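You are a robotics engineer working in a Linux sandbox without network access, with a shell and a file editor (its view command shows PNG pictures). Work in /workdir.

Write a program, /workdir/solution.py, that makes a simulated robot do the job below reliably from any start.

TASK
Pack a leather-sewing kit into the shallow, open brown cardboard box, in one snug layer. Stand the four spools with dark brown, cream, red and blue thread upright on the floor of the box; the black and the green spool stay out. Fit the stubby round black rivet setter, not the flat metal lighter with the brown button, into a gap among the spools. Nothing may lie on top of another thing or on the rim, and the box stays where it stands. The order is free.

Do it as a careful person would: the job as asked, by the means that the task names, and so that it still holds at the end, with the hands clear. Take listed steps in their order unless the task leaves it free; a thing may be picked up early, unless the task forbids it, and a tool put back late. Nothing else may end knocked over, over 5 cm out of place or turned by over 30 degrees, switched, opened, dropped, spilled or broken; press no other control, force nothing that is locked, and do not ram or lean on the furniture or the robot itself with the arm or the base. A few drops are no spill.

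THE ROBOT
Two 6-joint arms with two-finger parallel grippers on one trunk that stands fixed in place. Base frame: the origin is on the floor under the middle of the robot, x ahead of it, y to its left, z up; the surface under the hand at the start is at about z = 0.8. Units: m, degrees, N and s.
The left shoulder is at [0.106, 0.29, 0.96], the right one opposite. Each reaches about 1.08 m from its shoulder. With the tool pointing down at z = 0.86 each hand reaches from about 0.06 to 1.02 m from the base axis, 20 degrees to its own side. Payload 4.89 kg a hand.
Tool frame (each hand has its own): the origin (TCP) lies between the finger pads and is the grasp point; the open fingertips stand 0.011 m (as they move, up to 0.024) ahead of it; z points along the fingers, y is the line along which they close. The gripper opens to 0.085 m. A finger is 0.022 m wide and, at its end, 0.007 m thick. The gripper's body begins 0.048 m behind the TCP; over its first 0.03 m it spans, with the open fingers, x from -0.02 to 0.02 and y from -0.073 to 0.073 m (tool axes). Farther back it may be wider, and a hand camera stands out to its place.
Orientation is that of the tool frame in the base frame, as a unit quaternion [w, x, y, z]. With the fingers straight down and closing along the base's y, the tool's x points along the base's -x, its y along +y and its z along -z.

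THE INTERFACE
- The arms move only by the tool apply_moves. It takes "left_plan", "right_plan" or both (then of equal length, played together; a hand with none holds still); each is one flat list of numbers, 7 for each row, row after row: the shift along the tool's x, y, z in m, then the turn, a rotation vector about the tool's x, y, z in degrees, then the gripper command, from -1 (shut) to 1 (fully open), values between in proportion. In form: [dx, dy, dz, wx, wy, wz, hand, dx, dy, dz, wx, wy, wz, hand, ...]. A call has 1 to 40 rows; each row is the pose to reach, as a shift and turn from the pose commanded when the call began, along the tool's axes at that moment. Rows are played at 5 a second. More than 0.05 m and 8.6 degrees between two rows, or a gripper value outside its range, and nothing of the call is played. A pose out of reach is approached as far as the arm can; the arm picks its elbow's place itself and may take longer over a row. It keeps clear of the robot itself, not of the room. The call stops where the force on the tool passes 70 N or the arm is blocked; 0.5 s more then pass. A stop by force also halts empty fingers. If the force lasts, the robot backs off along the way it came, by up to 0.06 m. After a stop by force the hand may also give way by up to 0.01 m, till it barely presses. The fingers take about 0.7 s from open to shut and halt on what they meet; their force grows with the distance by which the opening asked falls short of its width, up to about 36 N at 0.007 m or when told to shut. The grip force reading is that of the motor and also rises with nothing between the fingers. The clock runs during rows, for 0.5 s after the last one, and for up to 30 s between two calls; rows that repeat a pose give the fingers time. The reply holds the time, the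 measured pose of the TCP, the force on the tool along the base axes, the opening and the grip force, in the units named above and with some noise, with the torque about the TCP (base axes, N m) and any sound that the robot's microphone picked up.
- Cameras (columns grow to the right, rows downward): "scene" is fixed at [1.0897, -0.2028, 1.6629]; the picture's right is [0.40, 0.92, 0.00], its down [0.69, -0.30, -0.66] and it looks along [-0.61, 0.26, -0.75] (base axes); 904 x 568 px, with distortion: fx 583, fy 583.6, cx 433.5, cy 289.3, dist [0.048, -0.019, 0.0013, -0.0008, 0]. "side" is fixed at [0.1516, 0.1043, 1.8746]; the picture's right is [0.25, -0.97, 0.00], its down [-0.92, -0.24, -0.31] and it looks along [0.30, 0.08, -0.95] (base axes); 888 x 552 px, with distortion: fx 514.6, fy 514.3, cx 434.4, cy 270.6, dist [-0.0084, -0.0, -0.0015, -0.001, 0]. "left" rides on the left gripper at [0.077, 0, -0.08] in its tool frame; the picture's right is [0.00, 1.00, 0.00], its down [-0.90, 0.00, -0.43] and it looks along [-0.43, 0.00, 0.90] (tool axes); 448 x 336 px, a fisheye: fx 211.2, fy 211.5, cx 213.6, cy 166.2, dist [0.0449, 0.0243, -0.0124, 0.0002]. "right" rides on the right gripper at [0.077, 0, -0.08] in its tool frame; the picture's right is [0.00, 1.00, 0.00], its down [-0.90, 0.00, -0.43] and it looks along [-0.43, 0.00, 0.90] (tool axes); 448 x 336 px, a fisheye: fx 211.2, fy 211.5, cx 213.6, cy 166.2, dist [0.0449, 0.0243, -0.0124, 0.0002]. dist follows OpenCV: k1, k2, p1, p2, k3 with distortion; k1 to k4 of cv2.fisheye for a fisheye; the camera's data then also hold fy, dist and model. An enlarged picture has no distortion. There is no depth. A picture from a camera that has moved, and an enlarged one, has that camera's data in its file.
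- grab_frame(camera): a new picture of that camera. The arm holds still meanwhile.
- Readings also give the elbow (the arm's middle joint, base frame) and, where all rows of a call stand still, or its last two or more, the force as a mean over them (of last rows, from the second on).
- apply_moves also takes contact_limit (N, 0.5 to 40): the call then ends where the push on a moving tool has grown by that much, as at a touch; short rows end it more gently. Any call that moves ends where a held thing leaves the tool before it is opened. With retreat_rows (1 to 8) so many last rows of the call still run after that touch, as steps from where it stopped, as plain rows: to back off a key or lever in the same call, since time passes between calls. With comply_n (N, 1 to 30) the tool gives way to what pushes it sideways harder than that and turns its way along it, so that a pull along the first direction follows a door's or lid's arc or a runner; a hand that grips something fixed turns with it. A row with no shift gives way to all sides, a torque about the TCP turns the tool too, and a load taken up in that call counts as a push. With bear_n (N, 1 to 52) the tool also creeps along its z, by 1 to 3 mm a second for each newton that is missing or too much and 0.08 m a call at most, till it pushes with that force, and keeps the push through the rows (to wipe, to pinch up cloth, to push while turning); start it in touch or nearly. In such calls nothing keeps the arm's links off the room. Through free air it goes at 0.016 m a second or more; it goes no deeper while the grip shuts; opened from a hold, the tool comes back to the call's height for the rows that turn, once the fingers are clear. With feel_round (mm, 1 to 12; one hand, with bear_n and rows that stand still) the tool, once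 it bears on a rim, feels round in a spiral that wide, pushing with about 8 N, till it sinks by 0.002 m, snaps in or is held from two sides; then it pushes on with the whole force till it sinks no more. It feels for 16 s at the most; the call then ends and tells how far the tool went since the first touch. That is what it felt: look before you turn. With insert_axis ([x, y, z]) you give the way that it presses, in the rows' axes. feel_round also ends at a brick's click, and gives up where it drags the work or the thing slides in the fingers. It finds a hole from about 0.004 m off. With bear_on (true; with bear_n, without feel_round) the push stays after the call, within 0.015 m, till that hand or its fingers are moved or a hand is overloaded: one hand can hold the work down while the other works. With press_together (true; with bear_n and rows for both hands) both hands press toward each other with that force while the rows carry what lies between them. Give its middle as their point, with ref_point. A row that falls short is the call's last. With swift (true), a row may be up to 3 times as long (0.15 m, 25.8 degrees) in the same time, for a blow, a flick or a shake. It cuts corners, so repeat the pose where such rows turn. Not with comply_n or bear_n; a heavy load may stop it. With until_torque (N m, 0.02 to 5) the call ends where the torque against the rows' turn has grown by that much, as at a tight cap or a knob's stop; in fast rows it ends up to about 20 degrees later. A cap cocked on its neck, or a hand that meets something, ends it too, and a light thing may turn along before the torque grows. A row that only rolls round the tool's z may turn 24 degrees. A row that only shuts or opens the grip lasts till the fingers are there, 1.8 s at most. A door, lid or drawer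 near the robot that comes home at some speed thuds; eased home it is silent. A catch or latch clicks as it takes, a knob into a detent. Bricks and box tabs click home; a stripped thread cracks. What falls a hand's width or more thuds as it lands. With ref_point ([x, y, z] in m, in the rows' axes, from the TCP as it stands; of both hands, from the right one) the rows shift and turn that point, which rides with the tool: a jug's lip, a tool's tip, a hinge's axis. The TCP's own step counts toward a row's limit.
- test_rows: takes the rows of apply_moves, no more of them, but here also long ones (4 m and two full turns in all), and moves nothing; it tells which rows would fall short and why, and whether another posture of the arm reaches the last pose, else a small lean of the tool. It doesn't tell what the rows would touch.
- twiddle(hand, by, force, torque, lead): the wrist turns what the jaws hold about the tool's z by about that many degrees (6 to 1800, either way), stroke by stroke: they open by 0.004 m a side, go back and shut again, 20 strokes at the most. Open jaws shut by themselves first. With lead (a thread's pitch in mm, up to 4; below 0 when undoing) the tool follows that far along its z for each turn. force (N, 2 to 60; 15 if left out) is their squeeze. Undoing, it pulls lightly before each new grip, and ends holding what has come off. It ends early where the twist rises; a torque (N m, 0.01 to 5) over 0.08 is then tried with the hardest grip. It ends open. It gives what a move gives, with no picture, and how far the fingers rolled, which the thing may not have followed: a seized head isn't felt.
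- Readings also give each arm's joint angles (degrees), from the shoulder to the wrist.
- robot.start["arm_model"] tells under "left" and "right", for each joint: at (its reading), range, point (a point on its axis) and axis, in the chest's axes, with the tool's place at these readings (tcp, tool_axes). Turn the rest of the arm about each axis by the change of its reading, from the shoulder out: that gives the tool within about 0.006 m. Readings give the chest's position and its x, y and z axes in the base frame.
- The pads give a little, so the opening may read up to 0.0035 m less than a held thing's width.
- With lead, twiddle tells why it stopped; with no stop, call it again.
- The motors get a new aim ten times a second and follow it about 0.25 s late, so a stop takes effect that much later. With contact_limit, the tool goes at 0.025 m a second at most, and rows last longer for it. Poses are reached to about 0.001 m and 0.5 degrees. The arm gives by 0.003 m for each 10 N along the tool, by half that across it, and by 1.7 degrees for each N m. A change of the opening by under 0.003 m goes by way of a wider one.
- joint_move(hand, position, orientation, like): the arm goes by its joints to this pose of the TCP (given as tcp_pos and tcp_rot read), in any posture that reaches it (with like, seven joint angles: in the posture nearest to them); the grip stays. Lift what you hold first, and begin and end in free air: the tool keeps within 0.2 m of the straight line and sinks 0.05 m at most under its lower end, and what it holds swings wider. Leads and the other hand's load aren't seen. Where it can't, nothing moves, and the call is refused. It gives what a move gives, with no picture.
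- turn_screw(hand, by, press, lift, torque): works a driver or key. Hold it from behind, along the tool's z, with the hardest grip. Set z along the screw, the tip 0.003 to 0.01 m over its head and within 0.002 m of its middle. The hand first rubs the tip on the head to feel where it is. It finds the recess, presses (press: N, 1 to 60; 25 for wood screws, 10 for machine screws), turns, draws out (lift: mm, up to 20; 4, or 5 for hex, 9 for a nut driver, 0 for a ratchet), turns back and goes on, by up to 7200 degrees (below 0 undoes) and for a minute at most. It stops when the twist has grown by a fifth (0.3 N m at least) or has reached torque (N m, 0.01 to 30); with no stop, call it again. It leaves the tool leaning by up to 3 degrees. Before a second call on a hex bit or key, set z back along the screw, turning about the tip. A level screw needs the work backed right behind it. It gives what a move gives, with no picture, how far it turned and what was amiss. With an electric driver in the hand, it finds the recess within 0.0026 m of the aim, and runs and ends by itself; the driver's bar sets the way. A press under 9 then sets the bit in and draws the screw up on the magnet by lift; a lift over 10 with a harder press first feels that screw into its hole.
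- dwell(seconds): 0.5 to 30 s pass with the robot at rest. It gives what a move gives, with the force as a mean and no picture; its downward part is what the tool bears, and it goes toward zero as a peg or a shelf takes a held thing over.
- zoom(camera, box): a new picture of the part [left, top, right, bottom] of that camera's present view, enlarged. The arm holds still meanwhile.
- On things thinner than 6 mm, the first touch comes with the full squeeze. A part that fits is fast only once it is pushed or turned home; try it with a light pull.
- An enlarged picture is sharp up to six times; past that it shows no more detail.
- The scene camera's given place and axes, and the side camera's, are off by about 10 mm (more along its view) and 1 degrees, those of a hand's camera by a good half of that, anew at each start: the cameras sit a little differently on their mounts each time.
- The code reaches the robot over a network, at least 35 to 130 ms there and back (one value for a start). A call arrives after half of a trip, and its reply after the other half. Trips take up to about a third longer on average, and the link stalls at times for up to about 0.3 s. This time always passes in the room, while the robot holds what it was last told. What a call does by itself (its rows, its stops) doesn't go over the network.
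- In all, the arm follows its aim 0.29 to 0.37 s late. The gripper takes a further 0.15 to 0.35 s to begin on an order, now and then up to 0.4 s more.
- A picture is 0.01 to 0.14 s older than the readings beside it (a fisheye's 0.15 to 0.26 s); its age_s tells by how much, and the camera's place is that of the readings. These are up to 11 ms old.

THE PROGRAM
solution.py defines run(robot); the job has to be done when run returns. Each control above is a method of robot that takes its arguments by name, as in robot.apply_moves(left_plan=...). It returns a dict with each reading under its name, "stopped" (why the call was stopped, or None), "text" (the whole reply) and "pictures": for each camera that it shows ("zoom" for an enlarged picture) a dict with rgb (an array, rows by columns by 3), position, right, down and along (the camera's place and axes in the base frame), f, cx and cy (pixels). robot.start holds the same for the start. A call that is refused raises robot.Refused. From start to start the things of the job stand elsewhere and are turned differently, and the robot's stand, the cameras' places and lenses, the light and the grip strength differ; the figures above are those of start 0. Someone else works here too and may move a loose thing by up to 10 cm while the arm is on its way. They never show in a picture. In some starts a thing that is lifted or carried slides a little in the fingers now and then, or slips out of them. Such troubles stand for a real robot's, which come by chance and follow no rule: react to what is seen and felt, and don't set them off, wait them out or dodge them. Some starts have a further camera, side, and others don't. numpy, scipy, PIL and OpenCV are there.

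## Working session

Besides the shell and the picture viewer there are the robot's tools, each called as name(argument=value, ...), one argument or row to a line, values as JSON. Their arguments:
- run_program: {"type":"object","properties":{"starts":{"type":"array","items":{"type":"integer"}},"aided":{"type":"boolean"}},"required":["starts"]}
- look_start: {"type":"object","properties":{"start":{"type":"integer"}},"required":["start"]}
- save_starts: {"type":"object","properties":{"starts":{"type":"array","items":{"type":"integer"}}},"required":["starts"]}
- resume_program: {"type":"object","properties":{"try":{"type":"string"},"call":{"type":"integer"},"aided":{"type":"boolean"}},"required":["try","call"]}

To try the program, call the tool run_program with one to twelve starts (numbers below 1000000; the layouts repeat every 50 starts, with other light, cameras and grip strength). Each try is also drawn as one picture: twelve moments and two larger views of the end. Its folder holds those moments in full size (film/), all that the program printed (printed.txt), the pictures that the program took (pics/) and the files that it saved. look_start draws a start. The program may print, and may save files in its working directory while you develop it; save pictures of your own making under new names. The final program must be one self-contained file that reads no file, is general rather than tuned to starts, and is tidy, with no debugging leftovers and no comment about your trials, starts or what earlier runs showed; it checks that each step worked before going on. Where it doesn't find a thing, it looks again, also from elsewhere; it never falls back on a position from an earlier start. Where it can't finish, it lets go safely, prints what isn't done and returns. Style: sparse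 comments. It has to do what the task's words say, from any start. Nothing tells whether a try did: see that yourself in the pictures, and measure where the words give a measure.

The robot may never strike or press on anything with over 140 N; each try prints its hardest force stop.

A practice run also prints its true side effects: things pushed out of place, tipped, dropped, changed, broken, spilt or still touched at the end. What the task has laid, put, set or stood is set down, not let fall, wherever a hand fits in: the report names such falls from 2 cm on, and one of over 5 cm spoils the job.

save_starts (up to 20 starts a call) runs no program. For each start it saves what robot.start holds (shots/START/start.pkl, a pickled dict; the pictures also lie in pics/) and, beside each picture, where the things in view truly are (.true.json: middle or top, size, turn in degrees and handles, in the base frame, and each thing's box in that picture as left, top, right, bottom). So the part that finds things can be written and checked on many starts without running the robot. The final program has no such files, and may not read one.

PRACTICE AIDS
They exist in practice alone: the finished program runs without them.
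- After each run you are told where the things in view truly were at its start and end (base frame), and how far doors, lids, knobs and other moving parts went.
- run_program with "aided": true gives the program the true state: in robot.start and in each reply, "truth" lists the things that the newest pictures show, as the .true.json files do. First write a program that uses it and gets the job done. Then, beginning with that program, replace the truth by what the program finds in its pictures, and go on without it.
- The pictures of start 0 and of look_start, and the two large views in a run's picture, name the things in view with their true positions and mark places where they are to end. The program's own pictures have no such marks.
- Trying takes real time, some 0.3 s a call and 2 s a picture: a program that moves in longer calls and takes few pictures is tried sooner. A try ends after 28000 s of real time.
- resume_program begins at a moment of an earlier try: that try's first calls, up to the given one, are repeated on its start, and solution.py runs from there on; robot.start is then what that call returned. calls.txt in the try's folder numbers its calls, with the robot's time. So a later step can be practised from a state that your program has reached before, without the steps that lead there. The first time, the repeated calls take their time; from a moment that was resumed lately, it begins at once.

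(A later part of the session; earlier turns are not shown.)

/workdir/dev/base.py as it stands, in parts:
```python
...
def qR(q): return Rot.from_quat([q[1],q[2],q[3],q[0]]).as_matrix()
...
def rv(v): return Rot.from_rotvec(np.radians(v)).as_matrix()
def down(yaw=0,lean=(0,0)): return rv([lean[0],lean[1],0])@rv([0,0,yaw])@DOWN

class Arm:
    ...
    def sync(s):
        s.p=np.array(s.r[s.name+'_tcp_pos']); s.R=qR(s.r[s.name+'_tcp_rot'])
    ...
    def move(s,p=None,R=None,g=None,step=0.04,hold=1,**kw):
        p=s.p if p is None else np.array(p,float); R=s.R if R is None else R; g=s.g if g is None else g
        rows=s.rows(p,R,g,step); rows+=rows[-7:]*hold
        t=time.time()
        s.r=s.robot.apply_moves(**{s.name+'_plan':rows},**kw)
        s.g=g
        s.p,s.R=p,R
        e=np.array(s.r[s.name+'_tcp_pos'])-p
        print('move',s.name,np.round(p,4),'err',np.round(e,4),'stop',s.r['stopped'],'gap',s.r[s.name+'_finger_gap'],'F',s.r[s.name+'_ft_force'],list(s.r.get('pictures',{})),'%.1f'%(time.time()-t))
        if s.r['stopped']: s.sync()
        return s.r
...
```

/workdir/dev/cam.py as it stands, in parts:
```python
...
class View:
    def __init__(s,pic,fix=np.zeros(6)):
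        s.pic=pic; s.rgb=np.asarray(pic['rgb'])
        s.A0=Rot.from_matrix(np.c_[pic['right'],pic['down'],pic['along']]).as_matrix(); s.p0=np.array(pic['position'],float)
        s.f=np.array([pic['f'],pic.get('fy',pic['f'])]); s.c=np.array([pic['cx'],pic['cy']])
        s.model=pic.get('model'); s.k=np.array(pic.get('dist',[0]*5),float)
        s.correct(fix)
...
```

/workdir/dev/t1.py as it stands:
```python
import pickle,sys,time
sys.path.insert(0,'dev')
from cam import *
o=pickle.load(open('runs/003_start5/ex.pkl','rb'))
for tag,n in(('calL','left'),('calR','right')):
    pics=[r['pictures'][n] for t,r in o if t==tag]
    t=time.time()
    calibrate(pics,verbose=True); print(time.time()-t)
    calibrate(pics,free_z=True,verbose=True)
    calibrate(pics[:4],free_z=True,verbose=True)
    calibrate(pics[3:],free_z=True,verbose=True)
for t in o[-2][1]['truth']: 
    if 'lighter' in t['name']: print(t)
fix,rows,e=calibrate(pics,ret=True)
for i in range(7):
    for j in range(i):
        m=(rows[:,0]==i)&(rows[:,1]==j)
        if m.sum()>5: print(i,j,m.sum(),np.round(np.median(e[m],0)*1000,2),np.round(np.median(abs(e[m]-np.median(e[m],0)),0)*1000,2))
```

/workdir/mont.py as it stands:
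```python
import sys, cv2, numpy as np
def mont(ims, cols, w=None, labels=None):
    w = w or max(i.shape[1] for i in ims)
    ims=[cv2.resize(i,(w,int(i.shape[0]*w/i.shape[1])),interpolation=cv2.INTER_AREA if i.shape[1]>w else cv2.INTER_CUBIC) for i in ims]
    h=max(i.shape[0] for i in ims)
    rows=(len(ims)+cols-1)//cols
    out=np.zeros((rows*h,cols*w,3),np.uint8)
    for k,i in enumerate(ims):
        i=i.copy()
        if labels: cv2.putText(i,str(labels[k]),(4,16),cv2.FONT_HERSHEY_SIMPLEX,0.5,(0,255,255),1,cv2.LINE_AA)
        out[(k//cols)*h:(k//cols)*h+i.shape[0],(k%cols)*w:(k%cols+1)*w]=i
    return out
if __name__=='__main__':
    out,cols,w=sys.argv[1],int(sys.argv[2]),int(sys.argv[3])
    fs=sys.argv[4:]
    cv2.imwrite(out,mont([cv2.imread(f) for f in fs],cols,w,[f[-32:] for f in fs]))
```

View /workdir/v/a.png

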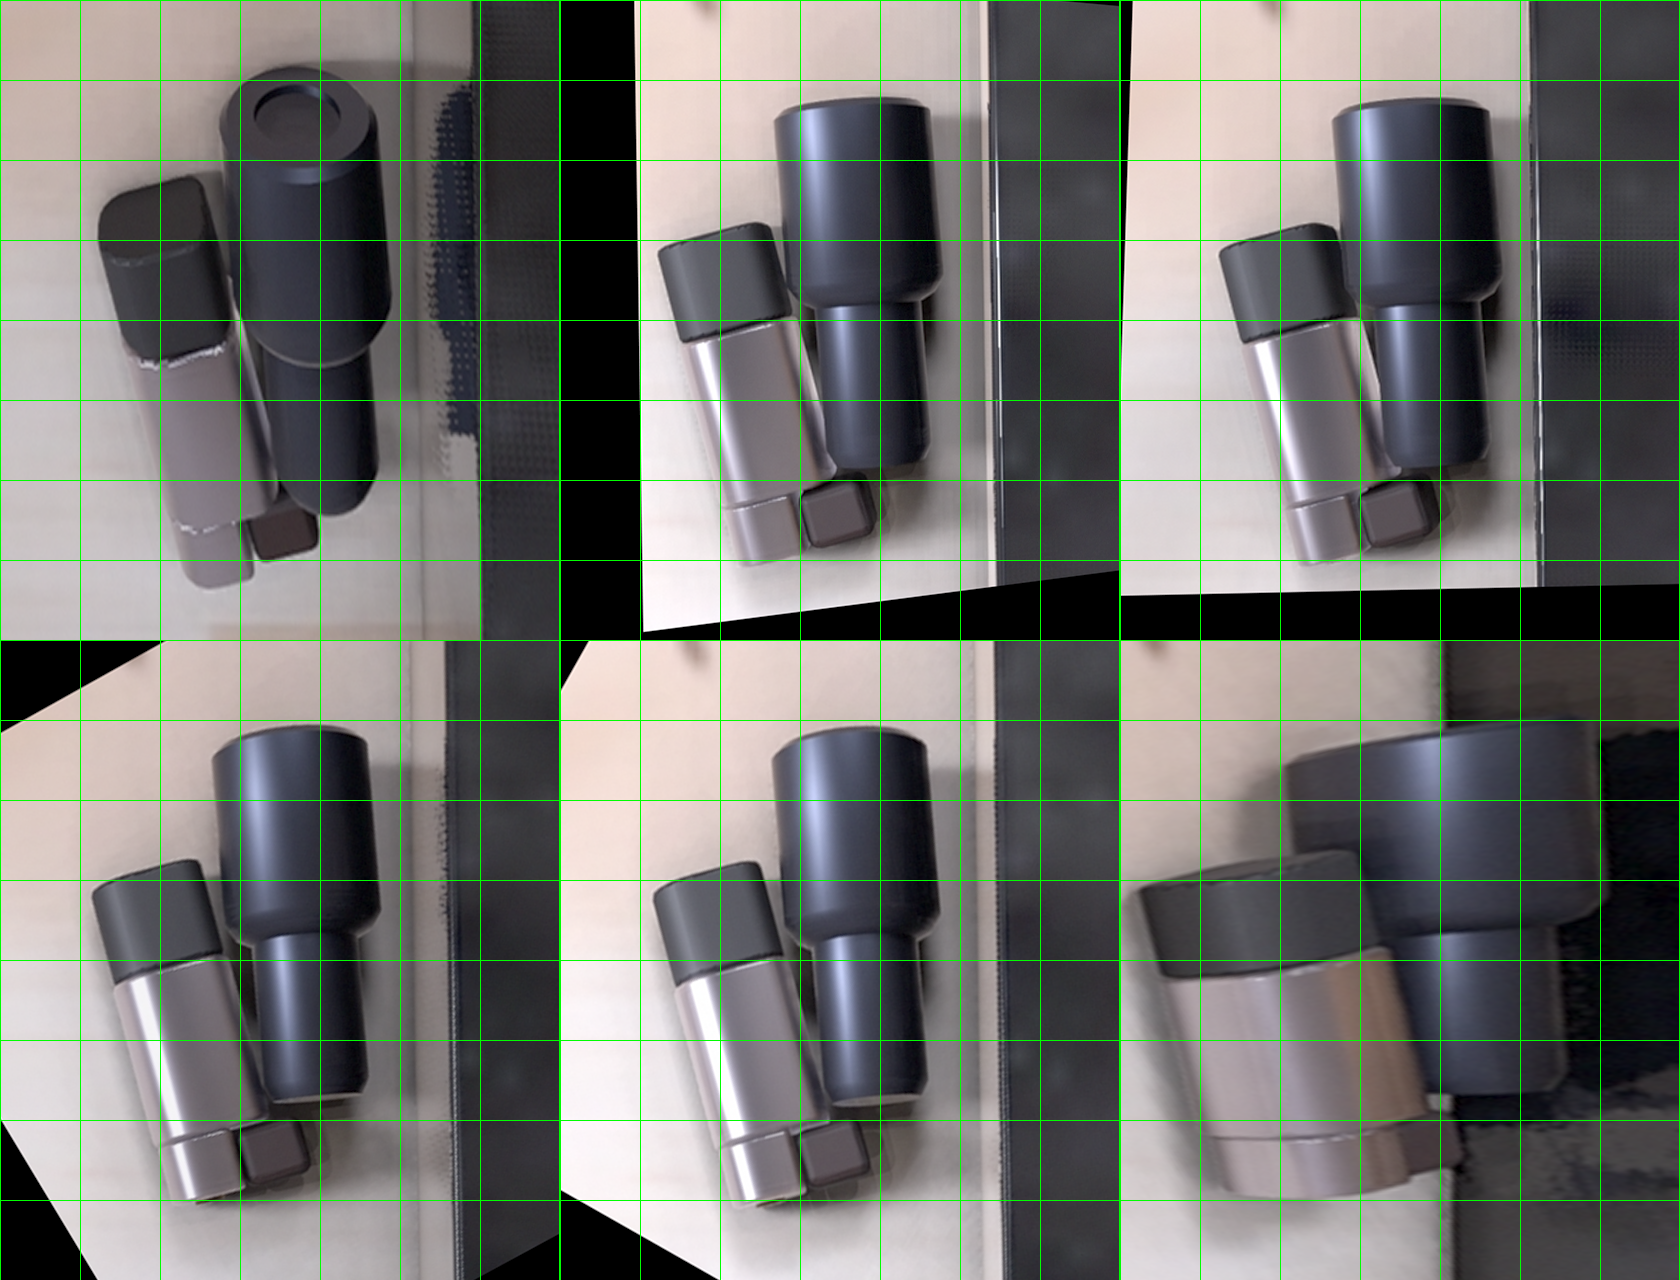

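```bash
cd /workdir; sed -i "s/s.c=np.array(\[pic\['cx'\],pic\['cy'\]\])/s.c=np.array([pic['cx'],pic['cy']])-0.5/" dev/cam.py; python3 dev/t1.py | head -16; cat >> dev/base.py <<'E'
    def go(s,p=None,R=None,g=None,step=0.04,n=2,**kw):
        p=s.p.copy() if p is None else np.array(p,float); R=s.R if R is None else R
        for k in range(n):
            s.sync(); r=s.move(p,R,g,step,hold=0,**kw)
            if r['stopped'] or np.linalg.norm(r[s.name+'_tcp_pos']-p)<0.0004: break
        return r
def G(gap): return float(np.clip(gap/0.0425-1,-1,1))
def tip(gap): return np.interp(gap,[0,0.0213,0.0423,0.0512,0.0642,0.085],[0.0239,0.024,0.0221,0.0206,0.0181,0.0109])
def tr(r,*names):
    for t in r.get('truth',[]):
        if any(n in t['name'] for n in names): print('      ',{k:t[k] for k in ('name','centre','yaw','tilt','now') if k in t})
E
cat > dev/ex4.py <<'E'
def run(robot):
    L=Arm(robot,'left'); R=Arm(robot,'right')
    S=np.array([t for t in robot.start['truth'] if t['name']=='rivet setter'][0]['centre'])
    R.move([0.45,-0.5,1.1],down(0))
    lean=8
    a=np.array([np.cos(np.radians(5)),np.sin(np.radians(5)),0]); b=np.array([-a[1],a[0],0])
    Rm=rv(-lean*b)@down(-85)
    L.go([0.6,S[1],1.0],Rm,G(0.056),n=1)
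    def pose(gap,zfar,along=0,side=0):
        far=S+a*(gap/2+along)+b*side; far[2]=zfar
        return far-Rm@[0,np.sign(Rm[:,1]@a)*gap/2,tip(gap)]
    L.go(pose(0.056,0.87))
    robot.grab_frame(camera='scene')
    L.go(pose(0.056,0.825),step=0.01,contact_limit=5)
    p=pose(0.056,0.805)
    r=L.go(p,step=0.001,contact_limit=2,n=1); print('touch far z',0.805+r['left_tcp_pos'][2]-p[2])
    r=robot.grab_frame(camera='left'); tr(r,'setter','lighter')
    r=robot.zoom(camera='left',box=[140,170,290,320])
    robot.grab_frame(camera='scene')
    L.go(pose(0.056,0.816))
    L.go(pose(0.046,0.8127),g=G(0.056),step=0.002)
    r=L.move(g=G(0.036),hold=4); print(r['left_grasp_force'])
    r=robot.zoom(camera='left',box=[140,170,290,320]); tr(r,'setter','lighter')
    r=L.move(L.p+[0,0,0.04],step=0.005); print(r['left_grasp_force'])
    r=robot.zoom(camera='left',box=[140,170,290,320]); tr(r,'setter','lighter')
    r=L.move(L.p+[-0.2,0,0.04],step=0.02); print(r['left_grasp_force'])
    r=robot.zoom(camera='left',box=[140,170,290,320]); tr(r,'setter','lighter')
    r=robot.dwell(seconds=5)
    r=robot.zoom(camera='left',box=[140,170,290,320]); tr(r,'setter','lighter')
E
cat dev/base.py dev/ex4.py > solution.py
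```

```text
0 1492 1397 0.3 [ 4.32 -0.95 14.15] [-0.088  0.125 -0.017] 0.0
2 1278 1229 0.28 [ 4.27 -0.97 14.15] [-0.093  0.134 -0.009] 0.0
9.754869222640991
0 1492 1396 0.29 [ 4.31 -0.92 14.12] [-0.087  0.13  -0.026] 0.13
2 1278 1229 0.28 [ 4.26 -0.92 14.11] [-0.089  0.139 -0.02 ] 0.15
0 455 433 0.23 [ 3.61 -0.78 13.79] [-0.08   0.24   0.014] 0.64
2 398 393 0.22 [ 3.57 -0.83 13.85] [-0.082  0.246  0.039] 0.52
0 364 344 0.24 [ 4.25 -1.51 14.02] [-0.203  0.113  0.014] -0.66
2 283 277 0.23 [ 4.17 -1.46 14.1 ] [-0.211  0.152 -0.018] -0.24
0 1155 1057 0.31 [  3.47  -2.93 -11.72] [ 0.117 -0.549 -0.695] 0.0
2 1304 1227 0.3 [  3.5   -2.95 -11.73] [ 0.109 -0.554 -0.686] 0.0
8.303964614868164
0 1155 1061 0.31 [  3.42  -2.89 -11.8 ] [ 0.112 -0.541 -0.693] 0.25
2 1298 1227 0.3 [  3.46  -2.9  -11.81] [ 0.107 -0.549 -0.678] 0.24
0 496 480 0.25 [  3.9   -2.66 -10.29] [ 0.244 -0.623 -0.675] -0.45
2 510 501 0.25 [  4.02  -2.7  -10.49] [ 0.226 -0.645 -0.663] -0.38
```

run_program(
  starts=[2,19],
  aided=true,
)

```text
start 2: the program ran to its end; ended at 33 s after 23 calls; force stops 0; side effects: rivet setter is still touched; picture: runs/005_start2/film.png
truly, at the start (base frame, m): thread spool middle [0.579, 0.244, 0.823], turned -150.0 degrees; gift box top [0.541, 0.043, 0.804], turned -80.0 degrees; thread spool middle [0.444, -0.077, 0.823], turned 77.0 degrees; thread spool middle [0.377, -0.437, 0.823], turned -46.0 degrees; thread spool middle [0.358, -0.351, 0.823], turned 21.0 degrees; rivet setter middle [0.855, 0.087, 0.81], turned -85.0 degrees; gift box middle [0.541, 0.043, 0.82], turned -80.0 degrees; sanding block middle [0.655, -0.22, 0.815], turned -85.0 degrees; clamp knob middle [0.76, 0.253, 0.88], turned to 0.0 degrees (shut -660.0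, open 1800.0); wool dauber middle [0.702, -0.044, 0.807], turned 120.0 degrees; edge slicker middle [0.688, -0.37, 0.812], turned -8.0 degrees; moving jaw middle [0.809, 0.272, 0.935], slid to 0.0 (shut -0.006, open 0.015); wool dauber middle [0.687, -0.093, 0.807], turned 112.0 degrees; leather coaster middle [0.775, -0.3, 0.802], turned -30.0 degrees; unstitched key pouch middle [0.905, 0.297, 1.06], turned -87.0 degrees; mini lighter middle [0.869, 0.072, 0.806], turned -75.0 degrees
truly, at the end (base frame, m): thread spool middle [0.579, 0.244, 0.823], turned -150.0 degrees; gift box top [0.541, 0.043, 0.804], turned -80.0 degrees; thread spool middle [0.444, -0.077, 0.823], turned 77.0 degrees; thread spool middle [0.377, -0.437, 0.823], turned -46.0 degrees; thread spool middle [0.358, -0.351, 0.823], turned 21.0 degrees; rivet setter middle [0.655, 0.086, 0.887], turned -85.0 degrees; gift box middle [0.541, 0.043, 0.82], turned -80.0 degrees; wool dauber middle [0.702, -0.044, 0.807], turned 120.0 degrees; clamp knob middle [0.76, 0.253, 0.88], turned to 0.0 degrees (shut -660.0, open 1800.0); wool dauber middle [0.687, -0.093, 0.807], turned 112.0 degrees; mini lighter middle [0.869, 0.072, 0.806], turned -75.0 degrees; moving jaw middle [0.809, 0.272, 0.935], slid to 0.0 (shut -0.006, open 0.015); lighter button middle [0.884, 0.083, 0.806], slid to -0.0 (shut 0.0, open 0.003); leather panel middle [0.825, -0.13, 0.801], turned -98.0 degrees; harness needle middle [0.914, 0.226, 0.83], turned 2.0 degrees; sanding block middle [0.655, -0.22, 0.815], turned -85.0 degrees
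truly, parts that move: clamp knob turns from -660 (shut) to 1800 (open) degrees: 0 at the start, 0 to 0 on the way, 0 at the end; moving jaw slides from -6 (shut) to 15 (open) mm: 0 at the start, 0 to 0 on the way, 0 at the end; lighter button slides from 0 (shut) to 3 (open) mm: -0 at the start, -0 to -0 on the way, -0 at the end
1.3
move left [0.8525 0.0868 0.8406] err [ 0.0003  0.0004 -0.0019] stop None gap 0.0564 F [-0.2, 0.3, 0.5] [] 0.7
move left [0.8525 0.0868 0.8206] err [ 0.001  -0.0009  0.0061] stop stopped in row 15 (left hand): the force on the tool changed by as much as was asked; the commanded pose now lies on the row's line, as far along as the tool got gap 0.0564 F [-0.2, 0.1, 1.4] [] 1.9
touch far z 0.8111114182127207
       {'name': 'rivet setter', 'centre': [0.855, 0.087, 0.81], 'yaw': -85.0, 'tilt': 90}
       {'name': 'mini lighter', 'centre': [0.869, 0.072, 0.807], 'yaw': -75.0, 'tilt': 3}
       {'name': 'lighter button', 'centre': [0.884, 0.083, 0.806], 'now': -0.0}
move left [0.8525 0.0868 0.8316] err [0.0001 0.0005 0.0006] stop None gap 0.0564 F [-0.8, 0.2, -0.2] [] 0.7
move left [0.8525 0.0868 0.8316] err [-0.0002 -0.0009  0.    ] stop None gap 0.0564 F [-0.4, -0.7, -0.4] [] 0.5
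move left [0.8522 0.0868 0.8308] err [ 0.0004  0.0007 -0.0001] stop None gap 0.0564 F [-0.2, 0.4, 1.3] [] 0.5
move left [0.8522 0.0868 0.8308] err [-0.0008  0.0001 -0.0005] stop None gap 0.0564 F [0.4, 0.1, -0.4] [] 0.5
move left [0.8522 0.0868 0.8308] err [-0.0007  0.0001 -0.0002] stop None gap 0.0445 F [0.0, -0.8, 0.8] [] 1.7
29.5
       {'name': 'rivet setter', 'centre': [0.855, 0.087, 0.81], 'yaw': -85.0, 'tilt': 90}
       {'name': 'mini lighter', 'centre': [0.869, 0.072, 0.806], 'yaw': -75.0, 'tilt': 0}
       {'name': 'lighter button', 'centre': [0.884, 0.083, 0.806], 'now': -0.0}
move left [0.8522 0.0868 0.8708] err [-0.001  -0.0009  0.0003] stop None gap 0.0445 F [0.2, 0.4, 0.0] [] 2.5
29.8
       {'name': 'rivet setter', 'centre': [0.854, 0.086, 0.85], 'yaw': -85.0, 'tilt': 90}
       {'name': 'mini lighter', 'centre': [0.869, 0.072, 0.806], 'yaw': -75.0, 'tilt': 0}
       {'name': 'lighter button', 'centre': [0.884, 0.083, 0.806], 'now': -0.0}
move left [0.6522 0.0868 0.9108] err [-0.001  -0.0004 -0.0022] stop None gap 0.0445 F [-0.4, -0.9, -1.7] [] 3.2
29.2
       {'name': 'rivet setter', 'centre': [0.654, 0.086, 0.888], 'yaw': -85.0, 'tilt': 90}
       {'name': 'mini lighter', 'centre': [0.869, 0.072, 0.806], 'yaw': -75.0, 'tilt': 0}
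       {'name': 'lighter button', 'centre': [0.884, 0.083, 0.806], 'now': -0.0}
       {'name': 'rivet setter', 'centre': [0.655, 0.086, 0.887], 'yaw': -85.0, 'tilt': 90}
       {'name': 'mini lighter', 'centre': [0.869, 0.072, 0.806], 'yaw': -75.0, 'tilt': 0}
       {'name': 'lighter button', 'centre': [0.884, 0.083, 0.806], 'now': -0.0}

start 19: the program ran to its end; ended at 33 s after 23 calls; force stops 0; side effects: rivet setter is still touched; picture: runs/005_start19/film.png
truly, at the start (base frame, m): thread spool middle [0.547, -0.085, 0.823], turned 161.0 degrees; gift box top [0.553, -0.209, 0.804], turned 81.0 degrees; thread spool middle [0.483, 0.016, 0.823], turned 66.0 degrees; thread spool middle [0.594, -0.488, 0.823], turned -158.0 degrees; thread spool middle [0.496, -0.448, 0.823], turned -105.0 degrees; rivet setter middle [0.905, 0.037, 0.81], turned -85.0 degrees; wool dauber middle [0.752, -0.094, 0.807], turned 120.0 degrees; clamp knob middle [0.81, 0.203, 0.88], turned to 0.0 degrees (shut -660.0, open 1800.0); wool dauber middle [0.737, -0.143, 0.807], turned 112.0 degrees; moving jaw middle [0.859, 0.223, 0.935], slid to 0.0 (shut -0.006, open 0.015); hard felt block middle [0.73, -0.59, 0.809], turned -70.0 degrees; edge slicker middle [0.738, -0.42, 0.812], turned -8.0 degrees; gift box middle [0.553, -0.209, 0.82], turned 81.0 degrees; sanding block middle [0.705, -0.27, 0.815], turned -85.0 degrees; edge burnisher plug middle [0.855, -0.647, 0.9], turned -180.0 degrees; mini lighter middle [0.919, 0.023, 0.806], turned -75.0 degrees
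truly, at the end (base frame, m): thread spool middle [0.547, -0.085, 0.823], turned 161.0 degrees; gift box top [0.553, -0.209, 0.804], turned 81.0 degrees; thread spool middle [0.483, 0.016, 0.823], turned 66.0 degrees; thread spool middle [0.594, -0.488, 0.823], turned -158.0 degrees; thread spool middle [0.496, -0.448, 0.823], turned -105.0 degrees; rivet setter middle [0.704, 0.036, 0.891], turned -85.0 degrees; wool dauber middle [0.752, -0.094, 0.807], turned 120.0 degrees; wool dauber middle [0.737, -0.143, 0.807], turned 112.0 degrees; clamp knob middle [0.81, 0.203, 0.88], turned to 0.0 degrees (shut -660.0, open 1800.0); mini lighter middle [0.917, 0.022, 0.806], turned -76.0 degrees; moving jaw middle [0.859, 0.223, 0.935], slid to 0.0 (shut -0.006, open 0.015); lighter button middle [0.932, 0.033, 0.806], slid to -0.0 (shut 0.0, open 0.003); leather panel middle [0.875, -0.18, 0.801], turned -98.0 degrees; gift box middle [0.553, -0.209, 0.82], turned 81.0 degrees; harness needle middle [0.964, 0.177, 0.83], turned 2.0 degrees; sanding block middle [0.705, -0.27, 0.815], turned -85.0 degrees
truly, parts that move: clamp knob turns from -660 (shut) to 1800 (open) degrees: 0 at the start, 0 to 0 on the way, 0 at the end; moving jaw slides from -6 (shut) to 15 (open) mm: 0 at the start, 0 to 0 on the way, 0 at the end; lighter button slides from 0 (shut) to 3 (open) mm: -0 at the start, -0 to -0 on the way, -0 at the end
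] 1.3
move left [0.9025 0.0368 0.8406] err [ 0.001  -0.0005 -0.0002] stop None gap 0.0564 F [0.9, 0.6, 0.5] [] 0.6
move left [0.9025 0.0368 0.8206] err [-0.0002  0.0003  0.0049] stop stopped in row 18 (left hand): the force on the tool changed by as much as was asked; the commanded pose now lies on the row's line, as far along as the tool got gap 0.0564 F [-0.6, -0.3, 0.8] [] 2.2
touch far z 0.8099114182127208
       {'name': 'rivet setter', 'centre': [0.905, 0.037, 0.81], 'yaw': -85.0, 'tilt': 90}
       {'name': 'mini lighter', 'centre': [0.918, 0.022, 0.807], 'yaw': -76.0, 'tilt': 4}
       {'name': 'lighter button', 'centre': [0.933, 0.033, 0.806], 'now': -0.0}
move left [0.9025 0.0368 0.8316] err [ 0.0007 -0.0003 -0.0007] stop None gap 0.0564 F [0.3, -0.3, -0.3] [] 0.7
move left [0.9025 0.0368 0.8316] err [ 0.0006 -0.0002  0.0005] stop None gap 0.0564 F [0.0, 0.2, 0.9] [] 0.6
move left [0.9022 0.0368 0.8308] err [0.0005 0.0008 0.0003] stop None gap 0.0564 F [-0.3, 0.8, -0.2] [] 0.6
move left [0.9022 0.0368 0.8308] err [-0.0004  0.0001 -0.0006] stop None gap 0.0564 F [-0.1, 0.6, 0.1] [] 0.5
move left [0.9022 0.0368 0.8308] err [-0.0003  0.0002 -0.0001] stop None gap 0.0443 F [0.6, 0.2, 2.1] [] 1.8
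27.7
       {'name': 'rivet setter', 'centre': [0.905, 0.037, 0.81], 'yaw': -85.0, 'tilt': 90}
       {'name': 'mini lighter', 'centre': [0.917, 0.022, 0.806], 'yaw': -76.0, 'tilt': 0}
       {'name': 'lighter button', 'centre': [0.932, 0.033, 0.806], 'now': -0.0}
move left [0.9022 0.0368 0.8708] err [ 0.0005  0.0002 -0.0009] stop None gap 0.0443 F [-1.0, -1.1, 0.5] [] 2.6
28.2
       {'name': 'rivet setter', 'centre': [0.905, 0.037, 0.849], 'yaw': -85.0, 'tilt': 90}
       {'name': 'mini lighter', 'centre': [0.917, 0.022, 0.806], 'yaw': -76.0, 'tilt': 0}
       {'name': 'lighter button', 'centre': [0.932, 0.033, 0.806], 'now': -0.0}
move left [0.7022 0.0368 0.9108] err [-0.0011 -0.0014  0.0014] stop None gap 0.0443 F [0.8, 0.6, -1.0] [] 2.9
28.1
       {'name': 'rivet setter', 'centre': [0.704, 0.036, 0.891], 'yaw': -85.0, 'tilt': 90}
       {'name': 'mini lighter', 'centre': [0.917, 0.022, 0.806], 'yaw': -76.0, 'tilt': 0}
       {'name': 'lighter button', 'centre': [0.932, 0.033, 0.806], 'now': -0.0}
       {'name': 'rivet setter', 'centre': [0.704, 0.036, 0.891], 'yaw': -85.0, 'tilt': 90}
       {'name': 'mini lighter', 'centre': [0.917, 0.022, 0.806], 'yaw': -76.0, 'tilt': 0}
       {'name': 'lighter button', 'centre': [0.932, 0.033, 0.806], 'now': -0.0}
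```

```bash
cd /workdir; ls runs/005_start2/film; python3 mont.py v/a.png 2 900 runs/005_start{2,19}/pics/0[01][1-9]_scene.png;  python3 mont.py v/b.png 5 360 runs/005_start{2,19}/pics/*_zoom.png
```

```text
00_0s.png
01_5s.png
02_5s.png
03_8s.png
04_15s.png
05_16s.png
06_16s.png
07_21s.png
08_27s.png
09_33s.png
10_33s.png
11_33s.png
```

View /workdir/v/a.png

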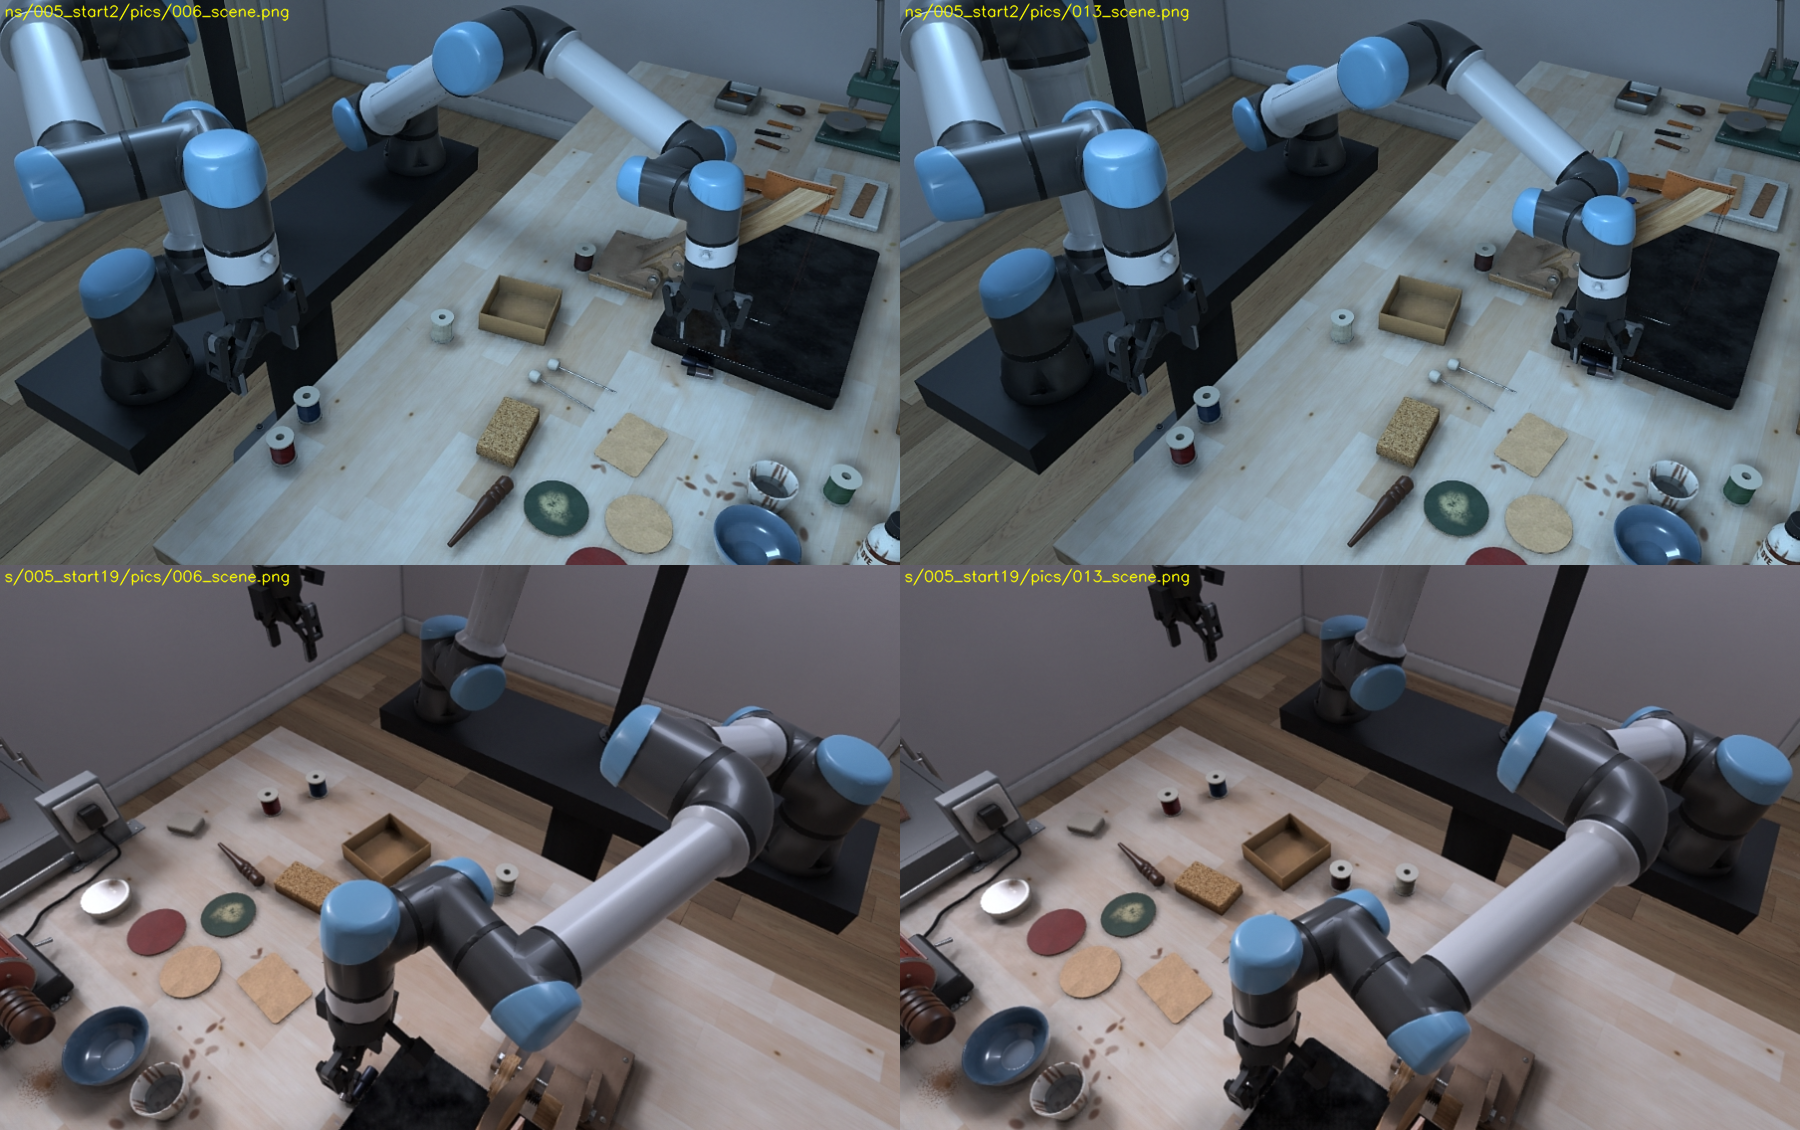

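View /workdir/v/b.png

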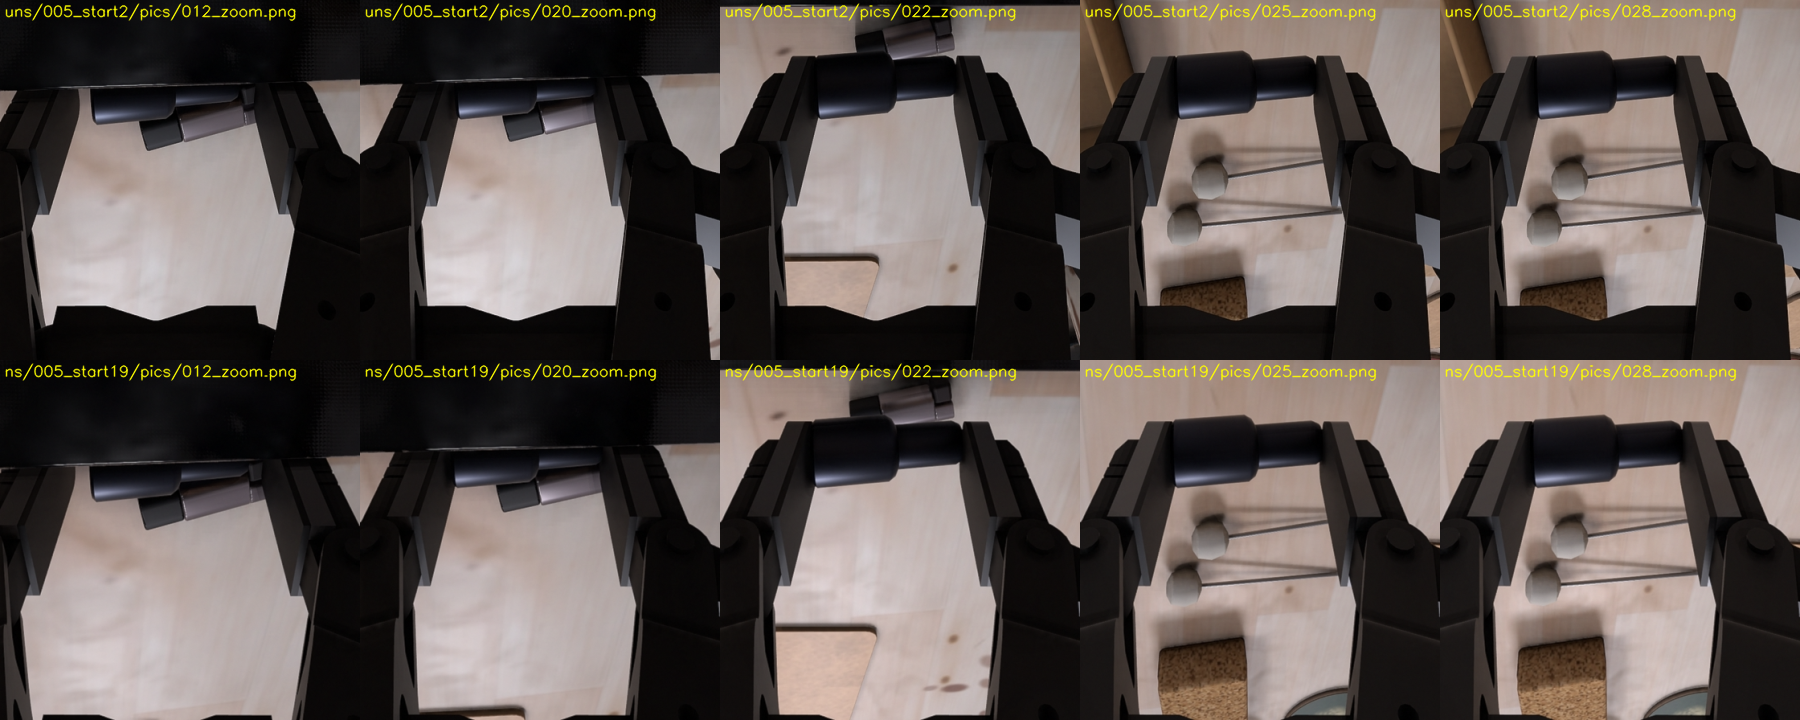

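```bash
cd /workdir; sed -i "s/^        print('move'/        if VERB or s.r['stopped'] and 'as much as' not in s.r['stopped']: print('move'/; s/^DOWN=/VERB=False\nDOWN=/" dev/base.py; cat > dev/ex5.py <<'E'
def wrap(a): return (a+180)%360-180
def run(robot):
    out=[]
    try: job(robot,out)
    finally: pickle.dump(out,open('ex.pkl','wb'))
def job(robot,out):
    H={'left':Arm(robot,'left'),'right':Arm(robot,'right')}
    sg={'left':1,'right':-1}
    for h in H.values(): h.yaw=0
    def shot(tag,h):
        r=robot.grab_frame(camera=h.name); out.append((tag,h.name,r)); return r
    def zoom(tag,h,r,S,w):
        c=r['pictures'][h.name]
        d=np.array(S)-c['position']; x,y,z=d@c['right'],d@c['down'],d@c['along']
        th=np.arctan2(np.hypot(x,y),z); k=th/np.hypot(x,y)*c['f']
        u,v=c['cx']+k*x,c['cy']+k*y
        r=robot.zoom(camera=h.name,box=[int(max(0,u-w)),int(max(0,v-w)),int(u+w),int(v+w)]); out.append((tag,h.name,r)); return r
    def get(r,name,near=None):
        c=[t for t in r['truth'] if t['name']==name and 'centre' in t]
        if near is not None: c.sort(key=lambda t:np.linalg.norm(np.array(t['centre'][:2])-near[:2]))
        return c[0] if c else None
    def fly(h,p,yaw,lean=(0,0),g=None,n=1,**kw):
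        if abs(yaw-h.yaw)>150: h.go((h.p+p)/2,down((yaw+h.yaw)/2),g,n=1,**kw)
        h.yaw=yaw
        return h.go(p,down(yaw,lean),g,n=n,**kw)
    def park(h):
        if h.p[2]<0.95: h.go([h.p[0],h.p[1],0.97],n=1)
        fly(h,np.array([0.45,0.48*sg[h.name],1.12]),0,g=1)
    def held(tag,h,name):
        r=h.r; p=np.array(r[h.name+'_tcp_pos']); t=get(r,name,p)
        print(tag,r['t'],'gap',r[h.name+'_finger_gap'],r[h.name+'_grasp_force'],t and (np.round(qR(r[h.name+'_tcp_rot']).T@(t['centre']-p)*1000),t['centre'],t['tilt']),[l for l in r['text'].split('\n') if 'sound' in l or 'hear' in l])
    for h in H.values(): park(h)
    spools=[]
    def note(r):
        for t in r['truth']:
            if t['name']=='thread spool' and t['centre'][0]<0.9 and all(np.linalg.norm(np.array(t['centre'])-s)>0.02 for s in spools): spools.append(np.array(t['centre']))
    note(robot.start)
    S=np.array(get(robot.start,'rivet setter')['centre'])
    for n,h in H.items():
        s=sg[n]
        for x,y,z,yaw,lean in [(0.45,0.48,1.12,0,(0,0)),(0.45,0.15,1.12,0,(0,0)),(0.46,0.2,0.97,80,(0,0)),(0.44,0.25,1.02,150,(0,0)),(0.5,0.25,0.95,0,(0,15)),(0.45,0.25,0.97,-80,(0,0))]:
            fly(h,np.array([x,y*s,z]),-yaw*s,lean); r=shot('cal',h); note(r)
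            B=get(r,'gift box') or (B if 'B' in dir() else None)
        fly(h,np.array([0.6,0.1*s,1.15]),-100*s)
        fly(h,np.array([0.74,0.08*s,1.15]),-150*s); r=shot('far',h); zoom('farz',h,r,S,37)
        fly(h,np.array([0.6,0.2*s,1.15]),-80*s)
        park(h)
    print(len(spools),'spools')
    Bc=np.array(B['centre']); last=None
    ZT=0.847-0.028+tip(0.041)
    corners=[(1,1),(1,-1),(-1,1),(-1,-1)]
    for sp,(cu,cv) in zip(spools,corners):
        h=H['left' if sp[1]>0 else 'right']
        if last and last is not h: park(last)
        last=h
        u=np.radians(B['yaw']); U=np.array([np.cos(u),np.sin(u),0]); V=np.array([-U[1],U[0],0])
        yaw=wrap(B['yaw']+(0 if cu>0 else 180))
        if abs(yaw)>135: yaw=wrap(yaw+180)
        for att in range(3):
            fly(h,np.r_[sp[:2],0.96],yaw,g=G(0.065))
            h.go(np.r_[sp[:2],0.92])
            r=shot('spool',h); r=zoom('spoolz',h,r,sp,45); t=get(r,'thread spool',sp); new=np.array(t['centre'])
            if np.linalg.norm(new-sp)>0.005: print('SPOOL MOVED',sp,new,r['truth'] and t); sp=new; continue
            r=h.go(np.r_[sp[:2],ZT],step=0.01,contact_limit=4,n=1)
            if r['stopped']: print('stop on the way down',r[h.name+'_tcp_pos'],get(r,'thread spool',sp)); h.go(np.r_[sp[:2],0.92]); continue
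            h.move(g=-1,hold=0); held('grip',h,'thread spool')
            if h.r[h.name+'_finger_gap']>0.03: break
            h.go(np.r_[sp[:2],0.92],g=1)
        h.go(np.r_[sp[:2],ZT+0.075],step=0.02,n=1); held('lift',h,'thread spool')
        for att in range(3):
            P=Bc+U*cu*0.032+V*cv*0.026
            h.go(np.r_[P[:2],ZT+0.075],step=0.03); held('over',h,'thread spool')
            r=shot('boxheld',h); B2=get(r,'gift box')
            if np.linalg.norm(B2['centre']-Bc)>0.003: print('BOX MOVED',Bc,B2); B=B2; Bc=np.array(B['centre']); continue
            break
        if h.r[h.name+'_finger_gap']<0.03:
            print('LOST',get(r,'thread spool',h.p)); h.go(h.p+[0,0,0.1],g=1); shot('lost',h); continue
        r=h.go(np.r_[P[:2],ZT],step=0.005,contact_limit=3,n=1); held('down',h,'thread spool'); print('   dz',r[h.name+'_tcp_pos'][2]-ZT)
        h.sync(); h.move(g=G(0.047),hold=0)
        Z2=0.8425+tip(0.041)
        h.go(np.r_[P[:2],Z2],step=0.01); h.move(g=-1,hold=0); held('regrip',h,'thread spool')
        P=Bc+U*cu*0.034+V*cv*0.0365
        h.go(h.p+[0,0,0.002],n=1); h.go(np.r_[P[:2],Z2+0.002],step=0.004,contact_limit=3)
        r=h.go(np.r_[P[:2],Z2-0.003],step=0.002,contact_limit=2,n=1); held('down2',h,'thread spool')
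        h.sync(); h.move(g=G(0.049),hold=0); h.go(np.r_[P[:2],0.92],step=0.02,n=1)
        c=Bc+down(yaw)@[-0.065,0,0]; h.go(np.r_[c[:2],0.97],g=1,n=1)
        r=shot('box',h); r=zoom('boxz',h,r,Bc+[0,0,0.02],80)
        t=get(r,'thread spool',P); print('placed',np.round((t['centre']-P)*1000)[:2],t['tilt'],get(r,'gift box'))
    L=H['left']
    if last is not L: park(last)
    for att in range(3):
        fly(L,np.array([0.6,S[1],1.0]),-85,g=G(0.056))
        fly(L,S+[0,-0.07,0.09],-85,(0,-14))
        r=shot('set',L); r=zoom('setz',L,r,S,45); t=get(r,'rivet setter')
        if np.linalg.norm(t['centre']-S)>0.003: print('SETTER MOVED',t); S=np.array(t['centre']); continue
        break
    ay=t['yaw']+90
    a=np.array([np.cos(np.radians(ay)),np.sin(np.radians(ay)),0]); b=np.array([-a[1],a[0],0])
    Rm=rv(-8*b)@down(ay-90)
    def pose(gap,zfar):
        far=S+a*(gap/2); far[2]=zfar
        return far-Rm@[0,np.sign(Rm[:,1]@a)*gap/2,tip(gap)]
    L.go(pose(0.056,0.86),Rm)
    L.go(pose(0.045,0.8125),step=0.005,contact_limit=3)
    L.move(g=-1,hold=0); shot('sgrip',L); held('sgrip',L,'rivet setter')
    L.go(L.p+[0,0,0.075],step=0.01,n=1); held('slift',L,'rivet setter')
    yaw=wrap(B['yaw']+90); yaw=yaw-180 if yaw>0 else yaw
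    L.go([0.65,S[1],0.91],down(-85),step=0.03,n=1); held('smid',L,'rivet setter')
    fly(L,np.r_[Bc[:2],0.91],yaw,n=2,step=0.03); shot('sbox',L); held('sover',L,'rivet setter')
    r=L.go(np.r_[Bc[:2],0.83],step=0.004,contact_limit=3,n=1); held('sdown',L,'rivet setter'); print(r['left_tcp_pos'])
    L.sync(); L.move(g=G(0.052),hold=0); L.go(np.r_[Bc[:2],0.92],step=0.01,n=1)
    c=Bc+down(yaw)@[-0.065,0,0]; L.go(np.r_[c[:2],0.97],g=1,n=1)
    r=shot('box',L); r=zoom('boxz',L,r,Bc+[0,0,0.02],80); tr(r,'setter','box','spool')
E
cat dev/base.py dev/ex5.py > solution.py
```

```text
(no output)
```

run_program(
  starts=[0],
  aided=true,
)

```text
start 0: the program ran to its end; ended at 251 s after 174 calls; force stops 0; side effects: rivet setter was let fall 4 cm into its place; picture: runs/006_start0/film.png
truly, at the start (base frame, m): thread spool middle [0.456, 0.272, 0.823], turned -148.0 degrees; gift box top [0.552, 0.141, 0.804], turned 104.0 degrees; thread spool middle [0.462, 0.545, 0.823], turned 5.0 degrees; thread spool middle [0.393, -0.122, 0.823], turned 115.0 degrees; thread spool middle [0.339, 0.096, 0.823], turned 14.0 degrees; rivet setter middle [0.855, 0.087, 0.81], turned -85.0 degrees; clamp knob middle [0.76, 0.253, 0.88], turned to 0.0 degrees (shut -660.0, open 1800.0); moving jaw middle [0.809, 0.272, 0.935], slid to 0.0 (shut -0.006, open 0.015); glue brush middle [0.63, 0.7, 0.805], turned -86.0 degrees; wool dauber middle [0.687, -0.093, 0.807], turned 112.0 degrees; wool dauber middle [0.702, -0.044, 0.807], turned 120.0 degrees; gift box middle [0.552, 0.141, 0.82], turned 104.0 degrees; door key middle [0.776, 0.634, 0.802], turned -10.0 degrees; sanding block middle [0.655, -0.22, 0.815], turned -85.0 degrees; unstitched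 key pouch middle [0.905, 0.297, 1.06], turned -87.0 degrees; magnetic key pouch middle [0.765, 0.72, 0.804], turned -84.0 degrees
truly, at the end (base frame, m): thread spool middle [0.513, 0.164, 0.827], turned -150.0 degrees; gift box top [0.555, 0.14, 0.804], turned 104.0 degrees; thread spool middle [0.579, 0.18, 0.827], turned 3.0 degrees; thread spool middle [0.531, 0.099, 0.827], turned 117.0 degrees; thread spool middle [0.595, 0.117, 0.827], turned 14.0 degrees; rivet setter middle [0.551, 0.135, 0.814], turned -167.0 degrees; gift box middle [0.555, 0.14, 0.82], turned 104.0 degrees; wool dauber middle [0.702, -0.044, 0.807], turned 120.0 degrees; wool dauber middle [0.687, -0.093, 0.807], turned 112.0 degrees; clamp knob middle [0.76, 0.253, 0.88], turned to 0.0 degrees (shut -660.0, open 1800.0); moving jaw middle [0.809, 0.272, 0.935], slid to 0.0 (shut -0.006, open 0.015); hard felt block middle [0.68, -0.54, 0.809], turned -70.0 degrees; edge slicker middle [0.688, -0.37, 0.812], turned -8.0 degrees; sanding block middle [0.655, -0.22, 0.815], turned -85.0 degrees; mini lighter middle [0.869, 0.072, 0.806], turned -75.0 degrees; edge burnisher plug middle [0.805, -0.597, 0.9], turned 180.0 degrees
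truly, parts that move: clamp knob turns from -660 (shut) to 1800 (open) degrees: 0 at the start, 0 to 0 on the way, 0 at the end; moving jaw slides from -6 (shut) to 15 (open) mm: 0 at the start, 0 to 0 on the way, 0 at the end; lighter button slides from 0 (shut) to 3 (open) mm: -0 at the start, -0 to -0 on the way, -0 at the end; orange pouch flap turns from 0 (shut) to 165 (open) degrees: -0 at the start, -0 to -0 on the way, -0 at the end
 [0.12, 0.125, 0.04], 'yaw': 104.0, 'tilt': 0, 'foot_top_z': [0.8, 0.84]}
over 163.6 gap 0.0401 35.8 (array([ 2.,  0., 17.]), [0.538, 0.108, 0.9], 0) []
down 167.8 gap 0.0401 35.9 (array([ 2.,  0., 17.]), [0.536, 0.106, 0.828], 0) []
   dz 0.003482380952380959
regrip 173.5 gap 0.0399 35.4 (array([ 0., -0., 38.]), [0.538, 0.106, 0.828], 1) []
down2 177.9 gap 0.0399 35.5 (array([ 0., -1., 38.]), [0.528, 0.101, 0.828], 1) []
placed [ 0. -1.] 0 {'name': 'gift box', 'centre': [0.552, 0.14, 0.82], 'size': [0.12, 0.125, 0.04], 'yaw': 102.0, 'tilt': 0, 'foot_top_z': [0.8, 0.84]}
grip 197.5 gap 0.0408 35.4 (array([ 0., -0., 17.]), [0.336, 0.095, 0.824], 0) []
lift 199.1 gap 0.0408 35.4 (array([ 0.,  0., 18.]), [0.341, 0.094, 0.898], 1) []
over 202.6 gap 0.0408 35.4 (array([ 0.,  0., 18.]), [0.588, 0.119, 0.899], 1) []
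BOX MOVED [0.555 0.143 0.82 ] {'name': 'gift box', 'centre': [0.552, 0.14, 0.82], 'size': [0.12, 0.125, 0.04], 'yaw': 102.0, 'tilt': 0, 'foot_top_z': [0.8, 0.84]}
over 204.5 gap 0.0408 35.9 (array([ 1.,  0., 18.]), [0.585, 0.116, 0.899], 0) []
down 208.2 gap 0.0408 35.6 (array([ 1., -0., 17.]), [0.585, 0.116, 0.837], 0) []
   dz 0.012982380952380912
regrip 213.9 gap 0.041 35.5 (array([ 1.,  1., 38.]), [0.585, 0.116, 0.827], 0) []
down2 218.5 gap 0.041 36.0 (array([ 2., -0., 38.]), [0.595, 0.117, 0.827], 0) []
placed [-1.  1.] 0 {'name': 'gift box', 'centre': [0.555, 0.14, 0.82], 'size': [0.12, 0.125, 0.04], 'yaw': 104.0, 'tilt': 0, 'foot_top_z': [0.8, 0.84]}
sgrip 234.8 gap 0.0443 35.6 (array([-0., -0., 22.]), [0.855, 0.087, 0.81], 91) []
slift 237.2 gap 0.0443 35.4 (array([-1.,  0., 22.]), [0.854, 0.089, 0.884], 91) []
smid 239.3 gap 0.0443 35.5 (array([ 0., -0., 22.]), [0.653, 0.086, 0.889], 99) []
sover 243.2 gap 0.0443 35.2 (array([-1., -0., 22.]), [0.551, 0.139, 0.888], 98) []
sdown 246.2 gap 0.0443 35.8 (array([-0., -0., 21.]), [0.551, 0.14, 0.851], 98) []
[0.5515, 0.1398, 0.8724]
       {'name': 'thread spool', 'centre': [0.513, 0.164, 0.827], 'yaw': -150.0, 'tilt': 0}
       {'name': 'gift box', 'yaw': 104.0}
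       {'name': 'thread spool', 'centre': [0.579, 0.18, 0.827], 'yaw': 3.0, 'tilt': 0}
       {'name': 'thread spool', 'centre': [0.531, 0.099, 0.827], 'yaw': 117.0, 'tilt': 0}
       {'name': 'thread spool', 'centre': [0.595, 0.117, 0.827], 'yaw': 14.0, 'tilt': 0}
       {'name': 'rivet setter', 'centre': [0.551, 0.135, 0.814], 'yaw': -167.0, 'tilt': 90}
       {'name': 'gift box', 'centre': [0.555, 0.14, 0.82], 'yaw': 104.0, 'tilt': 0}
```

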